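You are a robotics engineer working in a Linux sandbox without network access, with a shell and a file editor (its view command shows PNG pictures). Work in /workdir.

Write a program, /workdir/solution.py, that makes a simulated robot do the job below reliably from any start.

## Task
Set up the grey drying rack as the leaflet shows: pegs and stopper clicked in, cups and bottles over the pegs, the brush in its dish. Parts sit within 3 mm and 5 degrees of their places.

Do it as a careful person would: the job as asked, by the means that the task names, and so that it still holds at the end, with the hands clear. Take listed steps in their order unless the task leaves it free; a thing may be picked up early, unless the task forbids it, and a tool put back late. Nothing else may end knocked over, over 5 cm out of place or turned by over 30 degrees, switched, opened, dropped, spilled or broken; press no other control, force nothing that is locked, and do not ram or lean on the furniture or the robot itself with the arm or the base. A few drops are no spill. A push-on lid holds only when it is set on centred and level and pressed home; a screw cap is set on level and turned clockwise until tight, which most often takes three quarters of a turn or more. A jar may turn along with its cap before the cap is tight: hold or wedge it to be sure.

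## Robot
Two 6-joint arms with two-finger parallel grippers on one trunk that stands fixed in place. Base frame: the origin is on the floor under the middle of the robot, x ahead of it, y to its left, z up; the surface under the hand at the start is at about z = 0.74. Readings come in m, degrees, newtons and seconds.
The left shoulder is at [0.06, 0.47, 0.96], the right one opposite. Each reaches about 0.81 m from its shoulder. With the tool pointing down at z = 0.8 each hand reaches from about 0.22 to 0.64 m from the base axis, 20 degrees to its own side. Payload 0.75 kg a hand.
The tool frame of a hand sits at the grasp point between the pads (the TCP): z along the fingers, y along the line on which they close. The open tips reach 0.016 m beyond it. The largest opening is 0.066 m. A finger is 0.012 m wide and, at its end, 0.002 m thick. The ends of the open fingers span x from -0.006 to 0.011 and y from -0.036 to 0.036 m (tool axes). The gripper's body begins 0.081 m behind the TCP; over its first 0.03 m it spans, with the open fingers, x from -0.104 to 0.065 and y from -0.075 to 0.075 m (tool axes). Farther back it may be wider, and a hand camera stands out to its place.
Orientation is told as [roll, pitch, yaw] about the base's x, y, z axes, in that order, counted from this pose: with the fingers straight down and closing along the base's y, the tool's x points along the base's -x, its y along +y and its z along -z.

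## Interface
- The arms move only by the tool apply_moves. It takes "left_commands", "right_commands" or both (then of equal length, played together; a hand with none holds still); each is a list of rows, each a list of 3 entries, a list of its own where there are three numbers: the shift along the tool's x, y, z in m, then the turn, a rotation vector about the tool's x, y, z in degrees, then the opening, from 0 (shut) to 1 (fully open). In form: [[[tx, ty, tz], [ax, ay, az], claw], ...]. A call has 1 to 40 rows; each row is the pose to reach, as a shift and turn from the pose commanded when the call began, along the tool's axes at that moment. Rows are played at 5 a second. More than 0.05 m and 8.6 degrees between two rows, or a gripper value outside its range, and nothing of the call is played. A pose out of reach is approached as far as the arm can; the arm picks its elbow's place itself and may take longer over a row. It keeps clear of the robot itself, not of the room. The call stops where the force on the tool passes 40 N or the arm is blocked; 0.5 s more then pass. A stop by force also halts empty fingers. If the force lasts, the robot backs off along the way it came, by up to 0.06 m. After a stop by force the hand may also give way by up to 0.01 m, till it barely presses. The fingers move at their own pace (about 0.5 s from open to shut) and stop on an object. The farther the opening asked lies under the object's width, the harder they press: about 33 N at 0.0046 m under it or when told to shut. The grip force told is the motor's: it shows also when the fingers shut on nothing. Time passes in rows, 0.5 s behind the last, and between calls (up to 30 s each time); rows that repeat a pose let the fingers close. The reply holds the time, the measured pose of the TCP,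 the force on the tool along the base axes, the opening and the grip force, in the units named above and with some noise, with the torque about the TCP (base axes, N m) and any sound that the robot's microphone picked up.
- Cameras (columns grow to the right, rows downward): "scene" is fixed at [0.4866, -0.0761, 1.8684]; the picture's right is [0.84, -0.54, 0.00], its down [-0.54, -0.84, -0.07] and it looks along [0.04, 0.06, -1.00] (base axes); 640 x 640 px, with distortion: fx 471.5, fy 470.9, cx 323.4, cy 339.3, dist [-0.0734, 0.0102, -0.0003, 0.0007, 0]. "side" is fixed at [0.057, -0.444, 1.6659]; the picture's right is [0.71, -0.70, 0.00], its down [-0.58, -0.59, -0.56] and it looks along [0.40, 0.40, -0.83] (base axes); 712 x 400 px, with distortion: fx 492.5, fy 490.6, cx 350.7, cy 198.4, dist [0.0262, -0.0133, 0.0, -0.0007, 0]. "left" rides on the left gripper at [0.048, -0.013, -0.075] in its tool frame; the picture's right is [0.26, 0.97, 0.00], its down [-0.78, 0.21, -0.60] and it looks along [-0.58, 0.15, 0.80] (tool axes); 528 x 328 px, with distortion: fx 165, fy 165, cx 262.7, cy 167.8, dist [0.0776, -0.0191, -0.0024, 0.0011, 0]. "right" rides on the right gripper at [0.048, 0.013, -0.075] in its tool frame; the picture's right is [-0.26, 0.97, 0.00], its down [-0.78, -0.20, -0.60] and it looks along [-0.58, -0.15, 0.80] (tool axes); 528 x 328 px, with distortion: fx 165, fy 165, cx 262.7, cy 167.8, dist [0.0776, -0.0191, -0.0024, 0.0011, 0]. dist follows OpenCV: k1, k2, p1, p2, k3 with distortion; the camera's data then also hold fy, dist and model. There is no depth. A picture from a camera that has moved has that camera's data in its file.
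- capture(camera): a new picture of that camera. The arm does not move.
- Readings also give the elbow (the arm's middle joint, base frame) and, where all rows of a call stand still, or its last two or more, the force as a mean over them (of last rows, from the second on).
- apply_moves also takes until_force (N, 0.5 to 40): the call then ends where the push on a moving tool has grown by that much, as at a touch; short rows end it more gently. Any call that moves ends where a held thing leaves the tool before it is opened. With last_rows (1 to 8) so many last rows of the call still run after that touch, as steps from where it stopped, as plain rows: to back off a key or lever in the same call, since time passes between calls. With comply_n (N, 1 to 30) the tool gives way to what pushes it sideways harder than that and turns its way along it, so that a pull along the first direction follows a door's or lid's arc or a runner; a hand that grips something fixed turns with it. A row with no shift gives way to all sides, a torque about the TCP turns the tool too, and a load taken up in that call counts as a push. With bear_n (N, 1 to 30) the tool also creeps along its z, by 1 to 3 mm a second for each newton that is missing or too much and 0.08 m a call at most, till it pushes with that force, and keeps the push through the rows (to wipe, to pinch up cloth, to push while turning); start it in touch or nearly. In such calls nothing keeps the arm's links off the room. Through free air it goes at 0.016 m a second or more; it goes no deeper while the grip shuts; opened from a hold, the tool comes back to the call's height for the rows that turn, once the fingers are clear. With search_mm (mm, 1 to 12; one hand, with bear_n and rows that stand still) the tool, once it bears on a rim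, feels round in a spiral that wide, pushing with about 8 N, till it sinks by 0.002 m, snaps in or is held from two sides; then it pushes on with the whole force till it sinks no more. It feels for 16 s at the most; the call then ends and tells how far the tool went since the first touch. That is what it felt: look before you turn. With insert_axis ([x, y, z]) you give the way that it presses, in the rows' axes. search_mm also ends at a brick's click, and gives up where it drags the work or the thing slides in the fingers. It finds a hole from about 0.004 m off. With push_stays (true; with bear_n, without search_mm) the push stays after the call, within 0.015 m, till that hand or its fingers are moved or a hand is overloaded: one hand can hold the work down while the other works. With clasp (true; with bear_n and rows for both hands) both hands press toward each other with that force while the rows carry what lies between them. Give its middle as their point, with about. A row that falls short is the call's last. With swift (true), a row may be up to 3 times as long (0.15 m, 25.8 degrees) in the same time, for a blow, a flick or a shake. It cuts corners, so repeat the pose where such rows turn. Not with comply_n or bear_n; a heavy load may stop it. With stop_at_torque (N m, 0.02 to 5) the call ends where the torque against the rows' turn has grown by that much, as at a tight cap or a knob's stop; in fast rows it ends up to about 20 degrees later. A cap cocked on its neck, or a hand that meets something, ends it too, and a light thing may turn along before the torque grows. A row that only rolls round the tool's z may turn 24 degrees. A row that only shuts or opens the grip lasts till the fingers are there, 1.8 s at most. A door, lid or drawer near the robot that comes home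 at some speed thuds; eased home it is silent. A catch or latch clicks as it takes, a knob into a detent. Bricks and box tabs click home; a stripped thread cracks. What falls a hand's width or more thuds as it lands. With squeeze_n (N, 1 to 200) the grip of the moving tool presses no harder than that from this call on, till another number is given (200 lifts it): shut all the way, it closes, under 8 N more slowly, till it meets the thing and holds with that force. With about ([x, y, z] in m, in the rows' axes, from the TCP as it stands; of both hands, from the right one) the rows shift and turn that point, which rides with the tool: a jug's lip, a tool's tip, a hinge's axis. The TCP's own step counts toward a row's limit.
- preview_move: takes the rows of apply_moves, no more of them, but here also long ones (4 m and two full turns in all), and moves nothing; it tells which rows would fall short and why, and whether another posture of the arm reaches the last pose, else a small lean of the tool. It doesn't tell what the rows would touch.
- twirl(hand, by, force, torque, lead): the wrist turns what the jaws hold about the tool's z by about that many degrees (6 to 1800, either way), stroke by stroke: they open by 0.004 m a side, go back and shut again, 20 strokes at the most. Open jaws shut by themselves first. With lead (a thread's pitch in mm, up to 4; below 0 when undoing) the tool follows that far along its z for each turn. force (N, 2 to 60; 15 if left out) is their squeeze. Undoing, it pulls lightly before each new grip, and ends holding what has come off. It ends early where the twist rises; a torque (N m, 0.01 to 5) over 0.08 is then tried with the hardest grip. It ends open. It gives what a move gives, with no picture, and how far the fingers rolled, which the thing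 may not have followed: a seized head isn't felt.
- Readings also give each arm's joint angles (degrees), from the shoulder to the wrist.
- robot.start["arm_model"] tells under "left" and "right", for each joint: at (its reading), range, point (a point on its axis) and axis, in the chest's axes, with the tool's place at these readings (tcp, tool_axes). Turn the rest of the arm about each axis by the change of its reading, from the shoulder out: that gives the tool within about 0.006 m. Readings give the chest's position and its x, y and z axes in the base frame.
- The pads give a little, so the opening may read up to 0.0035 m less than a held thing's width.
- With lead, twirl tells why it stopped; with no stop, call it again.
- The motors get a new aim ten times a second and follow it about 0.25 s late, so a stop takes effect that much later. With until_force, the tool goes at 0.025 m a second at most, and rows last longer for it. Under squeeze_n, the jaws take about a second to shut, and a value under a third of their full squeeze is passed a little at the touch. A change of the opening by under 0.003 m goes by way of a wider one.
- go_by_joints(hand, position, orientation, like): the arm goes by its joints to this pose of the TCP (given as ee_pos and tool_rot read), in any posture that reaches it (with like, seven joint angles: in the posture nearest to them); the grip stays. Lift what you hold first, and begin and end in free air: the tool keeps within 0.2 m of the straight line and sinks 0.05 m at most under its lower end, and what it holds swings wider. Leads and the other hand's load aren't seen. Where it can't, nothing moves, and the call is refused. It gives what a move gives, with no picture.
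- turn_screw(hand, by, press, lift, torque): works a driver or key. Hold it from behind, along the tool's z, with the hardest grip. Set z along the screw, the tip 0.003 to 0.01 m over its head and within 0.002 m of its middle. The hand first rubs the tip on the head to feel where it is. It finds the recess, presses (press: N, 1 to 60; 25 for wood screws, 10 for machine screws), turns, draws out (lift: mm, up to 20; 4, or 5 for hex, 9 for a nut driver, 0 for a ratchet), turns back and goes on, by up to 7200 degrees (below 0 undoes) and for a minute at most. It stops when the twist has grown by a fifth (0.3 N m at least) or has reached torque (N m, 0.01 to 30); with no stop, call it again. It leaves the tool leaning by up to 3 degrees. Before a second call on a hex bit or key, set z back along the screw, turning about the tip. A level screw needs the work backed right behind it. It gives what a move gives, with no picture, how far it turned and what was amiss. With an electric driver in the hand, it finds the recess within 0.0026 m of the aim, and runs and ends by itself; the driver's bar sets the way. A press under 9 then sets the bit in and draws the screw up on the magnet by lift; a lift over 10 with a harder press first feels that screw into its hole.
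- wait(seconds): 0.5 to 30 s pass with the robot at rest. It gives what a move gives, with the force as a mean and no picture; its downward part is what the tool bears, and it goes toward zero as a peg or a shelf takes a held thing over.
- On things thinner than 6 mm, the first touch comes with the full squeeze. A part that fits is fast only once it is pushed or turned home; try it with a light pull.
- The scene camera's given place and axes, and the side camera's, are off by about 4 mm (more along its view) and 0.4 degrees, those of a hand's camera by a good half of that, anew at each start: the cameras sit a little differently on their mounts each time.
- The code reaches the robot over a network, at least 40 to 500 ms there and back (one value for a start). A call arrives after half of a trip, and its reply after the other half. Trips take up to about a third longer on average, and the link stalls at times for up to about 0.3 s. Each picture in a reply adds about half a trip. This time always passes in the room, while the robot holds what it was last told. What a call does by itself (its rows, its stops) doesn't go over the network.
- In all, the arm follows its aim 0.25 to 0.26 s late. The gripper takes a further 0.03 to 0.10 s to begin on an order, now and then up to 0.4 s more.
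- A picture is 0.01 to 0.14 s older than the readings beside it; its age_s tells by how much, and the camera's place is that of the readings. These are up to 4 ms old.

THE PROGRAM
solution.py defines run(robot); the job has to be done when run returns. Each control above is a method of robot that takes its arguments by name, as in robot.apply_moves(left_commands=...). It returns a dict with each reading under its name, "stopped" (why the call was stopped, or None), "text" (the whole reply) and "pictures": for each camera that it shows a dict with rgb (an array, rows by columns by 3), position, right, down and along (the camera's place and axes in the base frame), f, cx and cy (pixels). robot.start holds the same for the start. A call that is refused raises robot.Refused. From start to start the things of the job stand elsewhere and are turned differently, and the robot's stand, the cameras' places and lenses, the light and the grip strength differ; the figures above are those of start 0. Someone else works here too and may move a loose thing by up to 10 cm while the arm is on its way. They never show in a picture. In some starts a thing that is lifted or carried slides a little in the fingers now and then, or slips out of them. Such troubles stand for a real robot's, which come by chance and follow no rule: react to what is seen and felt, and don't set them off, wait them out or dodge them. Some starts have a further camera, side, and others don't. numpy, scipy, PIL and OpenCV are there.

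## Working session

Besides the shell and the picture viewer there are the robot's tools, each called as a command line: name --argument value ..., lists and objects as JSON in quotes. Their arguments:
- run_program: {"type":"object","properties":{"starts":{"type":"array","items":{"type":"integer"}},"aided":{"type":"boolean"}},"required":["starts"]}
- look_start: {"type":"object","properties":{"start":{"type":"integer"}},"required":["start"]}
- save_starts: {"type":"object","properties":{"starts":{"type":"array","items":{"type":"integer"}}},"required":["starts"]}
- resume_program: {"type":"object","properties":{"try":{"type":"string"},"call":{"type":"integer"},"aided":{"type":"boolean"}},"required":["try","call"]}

Start 0 reads:
clock: 0.0
left_ee_pos: [0.3786, 0.1743, 0.9827]
left_tool_rot: [0.5, 0.7, -0.2]
left_wrist_force: [-0.6, 0.3, 0.8]
left_ft_torque: [-0.03, 0.04, 0.0]
left_finger_gap: 0.066
left_grip_force: 0.0
left_joint angles: [42.8, 16.4, 0.0, 82.9, 0.1, 81.6, 42.6]
left_elbow: [0.164, 0.3739, 1.2309]
right_ee_pos: [0.3807, -0.1696, 0.9898]
right_tool_rot: [-0.6, 0.6, 0.2]
right_wrist_force: [0.1, 0.9, -0.6]
right_ft_torque: [-0.06, 0.0, -0.05]
right_finger_gap: 0.066
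right_grip_force: 0.0
right_joint angles: [43.1, 17.1, 0.0, 80.5, 0.0, 83.4, 42.8]
right_elbow: [0.1661, -0.3711, 1.2289]
chest position: [-0.0, -0.0, 0.96]
chest axes: [[1.0, 0.0, 0.0], [0.0, 1.0, 0.0], [0.0, 0.0, 1.0]]
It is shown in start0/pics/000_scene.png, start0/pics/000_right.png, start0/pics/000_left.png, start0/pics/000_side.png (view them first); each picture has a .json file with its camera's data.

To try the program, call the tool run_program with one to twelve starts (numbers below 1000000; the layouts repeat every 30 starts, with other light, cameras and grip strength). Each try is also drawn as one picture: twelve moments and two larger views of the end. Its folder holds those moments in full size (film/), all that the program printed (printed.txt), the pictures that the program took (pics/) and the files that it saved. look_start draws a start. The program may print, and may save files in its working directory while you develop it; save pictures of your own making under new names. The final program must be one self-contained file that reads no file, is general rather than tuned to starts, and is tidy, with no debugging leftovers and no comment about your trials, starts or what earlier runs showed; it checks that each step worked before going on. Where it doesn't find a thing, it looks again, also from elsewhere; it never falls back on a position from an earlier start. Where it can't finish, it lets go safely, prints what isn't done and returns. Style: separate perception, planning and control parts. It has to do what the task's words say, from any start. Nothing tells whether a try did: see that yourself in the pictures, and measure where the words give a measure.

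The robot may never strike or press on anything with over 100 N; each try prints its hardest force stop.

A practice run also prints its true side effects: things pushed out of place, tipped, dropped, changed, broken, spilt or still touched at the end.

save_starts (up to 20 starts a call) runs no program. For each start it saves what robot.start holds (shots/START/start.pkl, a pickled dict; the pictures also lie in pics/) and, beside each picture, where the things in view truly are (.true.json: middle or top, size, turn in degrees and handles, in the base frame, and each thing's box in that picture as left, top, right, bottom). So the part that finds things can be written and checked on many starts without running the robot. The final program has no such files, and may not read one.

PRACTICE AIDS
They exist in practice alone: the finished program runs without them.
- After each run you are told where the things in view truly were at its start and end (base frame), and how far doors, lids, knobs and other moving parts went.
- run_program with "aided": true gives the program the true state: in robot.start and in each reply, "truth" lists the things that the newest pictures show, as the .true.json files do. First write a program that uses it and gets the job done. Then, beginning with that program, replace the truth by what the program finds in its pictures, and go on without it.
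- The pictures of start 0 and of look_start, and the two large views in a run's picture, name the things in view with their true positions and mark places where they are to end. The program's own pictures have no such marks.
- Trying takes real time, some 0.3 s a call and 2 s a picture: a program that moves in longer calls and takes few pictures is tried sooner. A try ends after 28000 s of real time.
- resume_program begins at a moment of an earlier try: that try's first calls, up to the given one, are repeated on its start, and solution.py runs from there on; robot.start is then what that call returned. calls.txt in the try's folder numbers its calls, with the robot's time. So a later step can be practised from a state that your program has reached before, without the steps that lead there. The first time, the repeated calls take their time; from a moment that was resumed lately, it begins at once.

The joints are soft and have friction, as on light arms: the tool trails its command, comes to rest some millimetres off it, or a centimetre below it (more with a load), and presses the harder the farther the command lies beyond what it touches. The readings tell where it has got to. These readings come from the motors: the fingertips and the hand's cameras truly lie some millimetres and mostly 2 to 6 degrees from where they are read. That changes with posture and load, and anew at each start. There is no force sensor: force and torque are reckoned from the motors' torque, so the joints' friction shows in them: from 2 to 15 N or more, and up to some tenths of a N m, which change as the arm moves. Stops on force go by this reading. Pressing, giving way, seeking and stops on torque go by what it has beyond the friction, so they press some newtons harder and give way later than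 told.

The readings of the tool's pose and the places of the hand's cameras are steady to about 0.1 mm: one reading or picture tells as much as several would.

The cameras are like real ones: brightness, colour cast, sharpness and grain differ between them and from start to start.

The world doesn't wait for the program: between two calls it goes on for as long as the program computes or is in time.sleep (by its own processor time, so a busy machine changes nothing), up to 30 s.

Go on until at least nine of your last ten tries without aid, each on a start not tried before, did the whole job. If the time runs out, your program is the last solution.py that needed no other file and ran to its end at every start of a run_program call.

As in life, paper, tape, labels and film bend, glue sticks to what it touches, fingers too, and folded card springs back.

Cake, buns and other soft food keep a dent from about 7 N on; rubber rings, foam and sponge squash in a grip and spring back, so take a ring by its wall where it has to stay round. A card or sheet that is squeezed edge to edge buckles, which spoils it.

```bash
cd /workdir; ls -laR . | head -50; nproc; free -g; python3 -V; python3 -c "import cv2, numpy, scipy; print(cv2.__version__, numpy.__version__, scipy.__version__)"; pip list 2>/dev/null
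```

```text
.:
total 16
drwxr-xr-x  4 agent agent 4096 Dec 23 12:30 .
drwxr-xr-x 22 root  root  4096 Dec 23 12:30 ..
drwxr-xr-x  2 agent agent 4096 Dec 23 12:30 pics
drwxr-xr-x  3 agent agent 4096 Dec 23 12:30 start0

./pics:
total 8
drwxr-xr-x 2 agent agent 4096 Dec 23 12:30 .
drwxr-xr-x 4 agent agent 4096 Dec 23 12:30 ..

./start0:
total 12
drwxr-xr-x 3 agent agent 4096 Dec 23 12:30 .
drwxr-xr-x 4 agent agent 4096 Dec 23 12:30 ..
drwxr-xr-x 2 agent agent 4096 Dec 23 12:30 pics

./start0/pics:
total 1588
drwxr-xr-x 2 agent agent   4096 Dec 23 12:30 .
drwxr-xr-x 3 agent agent   4096 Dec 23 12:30 ..
-rw-r--r-- 1 agent agent    276 Jan  1  1970 000_left.json
-rw-r--r-- 1 agent agent 263723 Jan  1  1970 000_left.png
-rw-r--r-- 1 agent agent    278 Jan  1  1970 000_right.json
-rw-r--r-- 1 agent agent 256169 Jan  1  1970 000_right.png
-rw-r--r-- 1 agent agent    278 Jan  1  1970 000_scene.json
-rw-r--r-- 1 agent agent 583358 Jan  1  1970 000_scene.png
-rw-r--r-- 1 agent agent    273 Jan  1  1970 000_side.json
-rw-r--r-- 1 agent agent 488623 Jan  1  1970 000_side.png
2
               total        used        free      shared  buff/cache   available
Mem:               3           0           3           0           0           3
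Swap:              0           0           0
Python 3.13.15
4.12.0 2.3.5 1.16.1
```

View /workdir/start0/pics/000_scene.png

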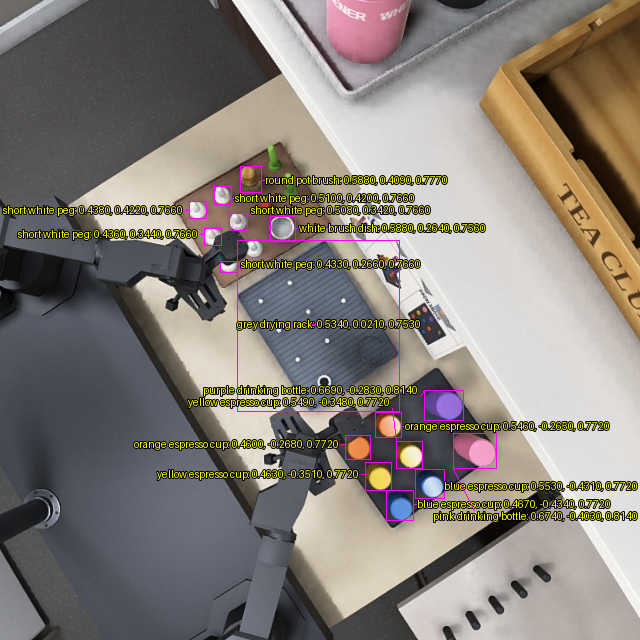

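View /workdir/start0/pics/000_right.png

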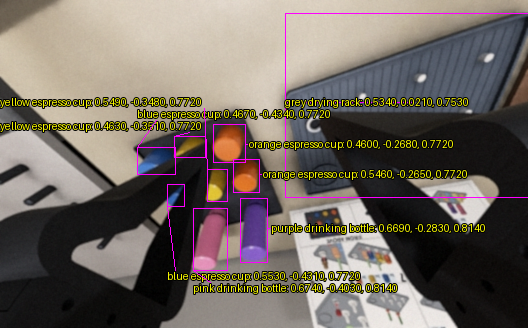

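View /workdir/start0/pics/000_left.png

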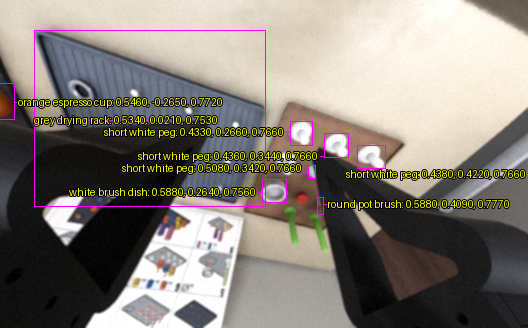

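View /workdir/start0/pics/000_side.png

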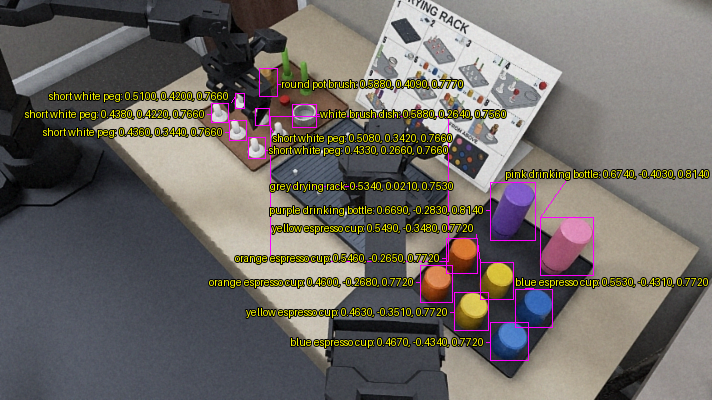

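save_starts --starts '[0,1,2,3,4,5,6,7,8,9,10,11,12,13,14,15,16,17,18,19]'

```text
shots/0: start.pkl, pics/000_scene.true.json, pics/000_right.true.json, pics/000_left.true.json, pics/000_side.true.json
shots/1: start.pkl, pics/000_scene.true.json, pics/000_right.true.json, pics/000_left.true.json, pics/000_side.true.json
shots/2: start.pkl, pics/000_scene.true.json, pics/000_right.true.json, pics/000_left.true.json, pics/000_side.true.json
shots/3: start.pkl, pics/000_scene.true.json, pics/000_right.true.json, pics/000_left.true.json, pics/000_side.true.json
shots/4: start.pkl, pics/000_scene.true.json, pics/000_right.true.json, pics/000_left.true.json, pics/000_side.true.json
shots/5: start.pkl, pics/000_scene.true.json, pics/000_right.true.json, pics/000_left.true.json, pics/000_side.true.json
shots/6: start.pkl, pics/000_scene.true.json, pics/000_right.true.json, pics/000_left.true.json, pics/000_side.true.json
shots/7: start.pkl, pics/000_scene.true.json, pics/000_right.true.json, pics/000_left.true.json, pics/000_side.true.json
shots/8: start.pkl, pics/000_scene.true.json, pics/000_right.true.json, pics/000_left.true.json, pics/000_side.true.json
shots/9: start.pkl, pics/000_scene.true.json, pics/000_right.true.json, pics/000_left.true.json, pics/000_side.true.json
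shots/10: start.pkl, pics/000_scene.true.json, pics/000_right.true.json, pics/000_left.true.json, pics/000_side.true.json
shots/11: start.pkl, pics/000_scene.true.json, pics/000_right.true.json, pics/000_left.true.json, pics/000_side.true.json
shots/12: start.pkl, pics/000_scene.true.json, pics/000_right.true.json, pics/000_left.true.json, pics/000_side.true.json
shots/13: start.pkl, pics/000_scene.true.json, pics/000_right.true.json, pics/000_left.true.json, pics/000_side.true.json
shots/14: start.pkl, pics/000_scene.true.json, pics/000_right.true.json, pics/000_left.true.json, pics/000_side.true.json
shots/15: start.pkl, pics/000_scene.true.json, pics/000_right.true.json, pics/000_left.true.json, pics/000_side.true.json
shots/16: start.pkl, pics/000_scene.true.json, pics/000_right.true.json, pics/000_left.true.json, pics/000_side.true.json
shots/17: start.pkl, pics/000_scene.true.json, pics/000_right.true.json, pics/000_left.true.json, pics/000_side.true.json
shots/18: start.pkl, pics/000_scene.true.json, pics/000_right.true.json, pics/000_left.true.json, pics/000_side.true.json
shots/19: start.pkl, pics/000_scene.true.json, pics/000_right.true.json, pics/000_left.true.json, pics/000_side.true.json
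```

```bash
cd /workdir; cat start0/pics/*.json; ls -R shots | head -40
```

```text
{"position": [0.3328, 0.1606, 1.059], "right": [-0.2513, 0.9678, 0.0132], "down": [0.7843, 0.1956, 0.5887], "along": [0.5672, 0.1582, -0.8083], "f": 165.0, "cx": 262.7, "cy": 167.8, "fy": 165.0, "dist": [0.0776, -0.0191, -0.0024, 0.0011, 0], "model": "radial", "age_s": 0.024}{"position": [0.334, -0.1562, 1.0646], "right": [0.2533, 0.9673, -0.0129], "down": [0.7831, -0.1972, 0.5898], "along": [0.5679, -0.1596, -0.8075], "f": 165.0, "cx": 262.7, "cy": 167.8, "fy": 165.0, "dist": [0.0776, -0.0191, -0.0024, 0.0011, 0], "model": "radial", "age_s": 0.02}{"position": [0.4866, -0.0761, 1.8684], "right": [0.8425, -0.5387, 0.0], "down": [-0.5374, -0.8404, -0.0698], "along": [0.0376, 0.0588, -0.9976], "f": 471.5, "cx": 323.4, "cy": 339.3, "fy": 470.9, "dist": [-0.0734, 0.0102, -0.0003, 0.0007, 0], "model": "radial", "age_s": 0.086}{"position": [0.057, -0.444, 1.6659], "right": [0.7096, -0.7046, 0.0], "down": [-0.5822, -0.5864, -0.5632], "along": [0.3968, 0.3996, -0.8263], "f": 492.5, "cx": 350.7, "cy": 198.4, "fy": 490.6, "dist": [0.0262, -0.0133, 0.0, -0.0007, 0], "model": "radial", "age_s": 0.063}shots:
0
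1
10
11
12
13
14
15
16
17
18
19
2
3
4
5
6
7
8
9

shots/0:
pics
start.pkl

shots/0/pics:
000_left.json
000_left.png
000_left.true.json
000_right.json
000_right.png
000_right.true.json
000_scene.json
000_scene.png
000_scene.true.json
000_side.json
000_side.png
000_side.true.json
```

save_starts --starts '[20,21,22,23,24,25,26,27,28,29]'

```text
shots/20: start.pkl, pics/000_scene.true.json, pics/000_right.true.json, pics/000_left.true.json, pics/000_side.true.json
shots/21: start.pkl, pics/000_scene.true.json, pics/000_right.true.json, pics/000_left.true.json, pics/000_side.true.json
shots/22: start.pkl, pics/000_scene.true.json, pics/000_right.true.json, pics/000_left.true.json, pics/000_side.true.json
shots/23: start.pkl, pics/000_scene.true.json, pics/000_right.true.json, pics/000_left.true.json, pics/000_side.true.json
shots/24: start.pkl, pics/000_scene.true.json, pics/000_right.true.json, pics/000_left.true.json, pics/000_side.true.json
shots/25: start.pkl, pics/000_scene.true.json, pics/000_right.true.json, pics/000_left.true.json, pics/000_side.true.json
shots/26: start.pkl, pics/000_scene.true.json, pics/000_right.true.json, pics/000_left.true.json, pics/000_side.true.json
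shots/27: start.pkl, pics/000_scene.true.json, pics/000_right.true.json, pics/000_left.true.json, pics/000_side.true.json
shots/28: start.pkl, pics/000_scene.true.json, pics/000_right.true.json, pics/000_left.true.json, pics/000_side.true.json
shots/29: start.pkl, pics/000_scene.true.json, pics/000_right.true.json, pics/000_left.true.json, pics/000_side.true.json
```

```bash
cd /workdir; cat shots/0/pics/000_scene.true.json; echo; python3 -c "
import pickle
d=pickle.load(open('shots/0/start.pkl','rb'))
for k,v in d.items():
    if k=='pictures':
        for c,p in v.items():
            print(c,{a:(b if a!='rgb' else b.shape) for a,b in p.items()})
    else: print(k,':',v)
"
```

```text
{"time_s": 0.0, "things": [{"name": "grey drying rack", "centre": [0.534, 0.021, 0.753], "size": [0.33, 0.254, 0.026], "yaw": -90.0, "tilt": 0, "foot_top_z": [0.74, 0.766], "box": [237, 240, 399, 411]}, {"name": "yellow espresso cup", "centre": [0.463, -0.351, 0.772], "size": [0.056, 0.056, 0.057], "yaw": -88.0, "tilt": 0, "foot_top_z": [0.744, 0.801], "box": [365, 462, 391, 490]}, {"name": "blue espresso cup", "centre": [0.467, -0.434, 0.772], "size": [0.056, 0.056, 0.057], "yaw": -88.0, "tilt": 0, "foot_top_z": [0.744, 0.801], "box": [386, 490, 413, 520]}, {"name": "orange espresso cup", "centre": [0.46, -0.268, 0.772], "size": [0.056, 0.056, 0.057], "yaw": -88.0, "tilt": 0, "foot_top_z": [0.744, 0.801], "box": [345, 435, 370, 459]}, {"name": "orange espresso cup", "centre": [0.546, -0.265, 0.772], "size": [0.056, 0.056, 0.057], "yaw": -88.0, "tilt": 0, "foot_top_z": [0.744, 0.801], "box": [375, 412, 401, 437]}, {"name": "yellow espresso cup", "centre": [0.549, -0.348, 0.772], "size": [0.056, 0.056, 0.057], "yaw": -88.0, "tilt": 0, "foot_top_z": [0.744, 0.801], "box": [396, 441, 422,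 468]}, {"name": "blue espresso cup", "centre": [0.553, -0.431, 0.772], "size": [0.056, 0.056, 0.057], "yaw": -88.0, "tilt": 0, "foot_top_z": [0.744, 0.801], "box": [415, 469, 444, 498]}, {"name": "pink drinking bottle", "centre": [0.674, -0.403, 0.814], "size": [0.057, 0.057, 0.141], "yaw": -88.0, "tilt": 0, "foot_top_z": [0.744, 0.885], "box": [453, 433, 496, 468]}, {"name": "purple drinking bottle", "centre": [0.669, -0.283, 0.814], "size": [0.057, 0.057, 0.141], "yaw": -88.0, "tilt": 0, "foot_top_z": [0.744, 0.885], "box": [424, 390, 463, 420]}, {"name": "white brush dish", "centre": [0.588, 0.264, 0.756], "size": [0.058, 0.058, 0.024], "yaw": -92.0, "tilt": 0, "foot_top_z": [0.744, 0.768], "box": [270, 216, 295, 241]}, {"name": "round pot brush", "centre": [0.588, 0.409, 0.777], "size": [0.046, 0.046, 0.066], "yaw": -92.0, "tilt": 0, "foot_top_z": [0.744, 0.81], "box": [240, 166, 261, 192]}, {"name": "short white peg", "centre": [0.438, 0.422, 0.766], "size": [0.042, 0.042, 0.044], "yaw": -92.0, "tilt": 0, "foot_top_z": [0.744, 0.788], "box": [189, 201, 206, 218]}, {"name": "short white peg", "centre": [0.436, 0.344, 0.766], "size": [0.042, 0.042, 0.044], "yaw": -92.0, "tilt": 0, "foot_top_z": [0.744, 0.788], "box": [204, 228, 221, 245]}, {"name": "short white peg", "centre": [0.433, 0.266, 0.766], "size": [0.042, 0.042, 0.044], "yaw": -92.0, "tilt": 0, "foot_top_z": [0.744, 0.788], "box": [220, 261, 237, 272]}, {"name": "short white peg", "centre": [0.51, 0.42, 0.766], "size": [0.042, 0.042, 0.044], "yaw": -92.0, "tilt": 0, "foot_top_z": [0.744, 0.788], "box": [214, 186, 231, 204]}, {"name": "short white peg", "centre": [0.508, 0.342, 0.766], "size": [0.042, 0.042, 0.044], "yaw": -92.0, "tilt": 0, "foot_top_z": [0.744, 0.788], "box": [229, 213, 247, 230]}]}
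stopped : None
text : clock: 0.0
left_ee_pos: [0.3786, 0.1743, 0.9827]
left_tool_rot: [0.5, 0.7, -0.2]
left_wrist_force: [-0.6, 0.3, 0.8]
left_ft_torque: [-0.03, 0.04, 0.0]
left_finger_gap: 0.066
left_grip_force: 0.0
left_joint angles: [42.8, 16.4, 0.0, 82.9, 0.1, 81.6, 42.6]
left_elbow: [0.164, 0.3739, 1.2309]
right_ee_pos: [0.3807, -0.1696, 0.9898]
right_tool_rot: [-0.6, 0.6, 0.2]
right_wrist_force: [0.1, 0.9, -0.6]
right_ft_torque: [-0.06, 0.0, -0.05]
right_finger_gap: 0.066
right_grip_force: 0.0
right_joint angles: [43.1, 17.1, 0.0, 80.5, 0.0, 83.4, 42.8]
right_elbow: [0.1661, -0.3711, 1.2289]
chest position: [-0.0, -0.0, 0.96]
chest axes: [[1.0, 0.0, 0.0], [0.0, 1.0, 0.0], [0.0, 0.0, 1.0]]
clock : 0.0
left_ee_pos : [0.3786, 0.1743, 0.9827]
left_tool_rot : [0.5, 0.7, -0.2]
left_wrist_force : [-0.6, 0.3, 0.8]
left_ft_torque : [-0.03, 0.04, 0.0]
left_finger_gap : 0.066
left_grip_force : 0.0
left_joint angles : [42.8, 16.4, 0.0, 82.9, 0.1, 81.6, 42.6]
left_elbow : [0.164, 0.3739, 1.2309]
right_ee_pos : [0.3807, -0.1696, 0.9898]
right_tool_rot : [-0.6, 0.6, 0.2]
right_wrist_force : [0.1, 0.9, -0.6]
right_ft_torque : [-0.06, 0.0, -0.05]
right_finger_gap : 0.066
right_grip_force : 0.0
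right_joint angles : [43.1, 17.1, 0.0, 80.5, 0.0, 83.4, 42.8]
right_elbow : [0.1661, -0.3711, 1.2289]
chest position : [-0.0, -0.0, 0.96]
chest axes : [[1.0, 0.0, 0.0], [0.0, 1.0, 0.0], [0.0, 0.0, 1.0]]
scene {'position': array([ 0.4866, -0.0761,  1.8684]), 'right': array([ 0.8425, -0.5387,  0.    ]), 'down': array([-0.5374, -0.8404, -0.0698]), 'along': array([ 0.0376,  0.0588, -0.9976]), 'f': 471.5, 'cx': 323.4, 'cy': 339.3, 'fy': 470.9, 'dist': array([-0.0734,  0.0102, -0.0003,  0.0007,  0.    ]), 'model': 'radial', 'age_s': 0.086, 'rgb': (640, 640, 3)}
right {'position': array([ 0.334 , -0.1562,  1.0646]), 'right': array([ 0.2533,  0.9673, -0.0129]), 'down': array([ 0.7831, -0.1972,  0.5898]), 'along': array([ 0.5679, -0.1596, -0.8075]), 'f': 165.0, 'cx': 262.7, 'cy': 167.8, 'fy': 165.0, 'dist': array([ 0.0776, -0.0191, -0.0024,  0.0011,  0.    ]), 'model': 'radial', 'age_s': 0.02, 'rgb': (328, 528, 3)}
left {'position': array([0.3328, 0.1606, 1.059 ]), 'right': array([-0.2513,  0.9678,  0.0132]), 'down': array([0.7843, 0.1956, 0.5887]), 'along': array([ 0.5672,  0.1582, -0.8083]), 'f': 165.0, 'cx': 262.7, 'cy': 167.8, 'fy': 165.0, 'dist': array([ 0.0776, -0.0191, -0.0024,  0.0011,  0.    ]), 'model': 'radial', 'age_s': 0.024, 'rgb': (328, 528, 3)}
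side {'position': array([ 0.057 , -0.444 ,  1.6659]), 'right': array([ 0.7096, -0.7046,  0.    ]), 'down': array([-0.5822, -0.5864, -0.5632]), 'along': array([ 0.3968,  0.3996, -0.8263]), 'f': 492.5, 'cx': 350.7, 'cy': 198.4, 'fy': 490.6, 'dist': array([ 0.0262, -0.0133,  0.    , -0.0007,  0.    ]), 'model': 'radial', 'age_s': 0.063, 'rgb': (400, 712, 3)}
arm_model : {'left': {'at': [42.84, 16.4, 0.0, 82.95, 0.12, 81.57, 42.57], 'range': [[-175.0, 175.0], [-104.0, 70.0], [0.0, 0.0], [2.0, 178.0], [-175.0, 175.0], [-105.0, 126.0], [-175.0, 175.0]], 'point': [[0.06, 0.47, -0.048], [0.06, 0.47, 0.0], [0.06, 0.47, 0.0], [0.164, 0.3736, 0.271], [0.3087, 0.2394, 0.2385], [0.3811, 0.1723, 0.2223], [0.3797, 0.1733, 0.1175]], 'axis': [[0.0, 0.0, -1.0], [0.6799, 0.7333, 0.0], [0.0, 0.0, 0.0], [0.6799, 0.7333, 0.0], [-0.7236, 0.6709, 0.1624], [0.6797, 0.7335, -0.002], [0.0131, -0.0094, 0.9999]], 'slides': [False, False, False, False, False, False, False], 'tcp': [0.3785, 0.1742, 0.0226], 'tool_axes': [[-0.9999, 0.0035, 0.0123], [0.0036, 1.0, 0.0093], [-0.0123, 0.0094, -0.9999]]}, 'right': {'at': [43.13, 17.11, 0.0, 80.47, 0.0, 83.35, 42.84], 'range': [[-175.0, 175.0], [-104.0, 70.0], [0.0, 0.0], [2.0, 178.0], [-175.0, 175.0], [-105.0, 126.0], [-175.0, 175.0]], 'point': [[0.06, -0.47, -0.048], [0.06, -0.47, 0.0], [0.06, -0.47, 0.0], [0.166, -0.3707, 0.2692], [0.3106, -0.2352, 0.2428], [0.383, -0.1674, 0.2296], [0.3817, -0.1686, 0.1249]], 'axis': [[0.0, 0.0, 1.0], [-0.6836, 0.7298, 0.0], [0.0, 0.0, 0.0], [-0.6836, 0.7298, 0.0], [0.7234, 0.6777, -0.1319], [-0.6836, 0.7298, 0.0], [-0.0119, -0.0111, -0.9999]], 'slides': [False, False, False, False, False, False, False], 'tcp': [0.3807, -0.1697, 0.0299], 'tool_axes': [[-0.9999, -0.0041, 0.0111], [-0.0042, 0.9999, -0.011], [-0.0111, -0.0111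, -0.9999]]}}
```

View /workdir/shots/0/pics/000_side.png

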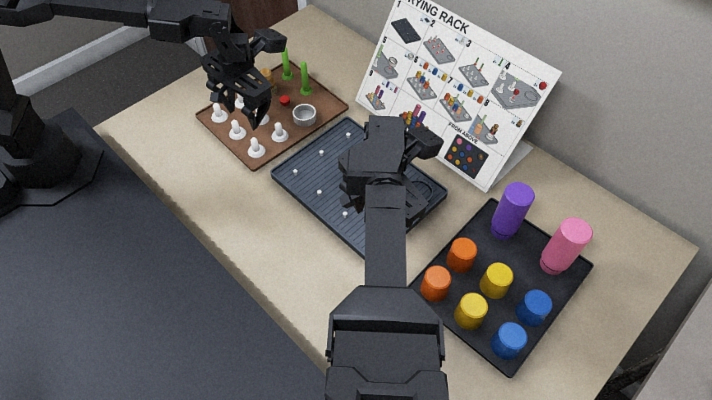

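```bash
cd /workdir; mkdir -p tmp; cat > tmp/mont.py <<'E'
import cv2, numpy as np, os
ims=[]
for s in range(30):
    im=cv2.imread(f'shots/{s}/pics/000_scene.png')
    print(s, im.shape, os.path.exists(f'shots/{s}/pics/000_side.png'), cv2.imread(f'shots/{s}/pics/000_left.png').shape)
    im=cv2.resize(im,(500,500),interpolation=cv2.INTER_AREA)
    cv2.putText(im,str(s),(10,30),0,1,(0,0,255),2)
    ims.append(im)
for k in range(0,30,12):
    g=ims[k:k+12]
    while len(g)<12: g.append(np.zeros_like(ims[0]))
    cv2.imwrite(f'tmp/m{k}.jpg',np.vstack([np.hstack(g[i:i+4]) for i in (0,4,8)]))
E
python3 tmp/mont.py
```

```text
0 (640, 640, 3) True (328, 528, 3)
1 (640, 640, 3) True (328, 528, 3)
2 (640, 640, 3) True (328, 528, 3)
3 (640, 640, 3) True (328, 528, 3)
4 (640, 640, 3) True (328, 528, 3)
5 (640, 640, 3) True (328, 528, 3)
6 (640, 640, 3) True (328, 528, 3)
7 (640, 640, 3) True (328, 528, 3)
8 (640, 640, 3) True (328, 528, 3)
9 (640, 640, 3) True (328, 528, 3)
10 (640, 640, 3) True (328, 528, 3)
11 (640, 640, 3) True (328, 528, 3)
12 (640, 640, 3) True (328, 528, 3)
13 (640, 640, 3) True (328, 528, 3)
14 (640, 640, 3) True (328, 528, 3)
15 (640, 640, 3) True (328, 528, 3)
16 (640, 640, 3) True (328, 528, 3)
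17 (640, 640, 3) True (328, 528, 3)
18 (640, 640, 3) True (328, 528, 3)
19 (640, 640, 3) True (328, 528, 3)
20 (640, 640, 3) True (328, 528, 3)
21 (640, 640, 3) True (328, 528, 3)
22 (640, 640, 3) True (328, 528, 3)
23 (640, 640, 3) True (328, 528, 3)
24 (640, 640, 3) True (328, 528, 3)
25 (640, 640, 3) True (328, 528, 3)
26 (640, 640, 3) True (328, 528, 3)
27 (640, 640, 3) True (328, 528, 3)
28 (640, 640, 3) True (328, 528, 3)
29 (640, 640, 3) True (328, 528, 3)
```

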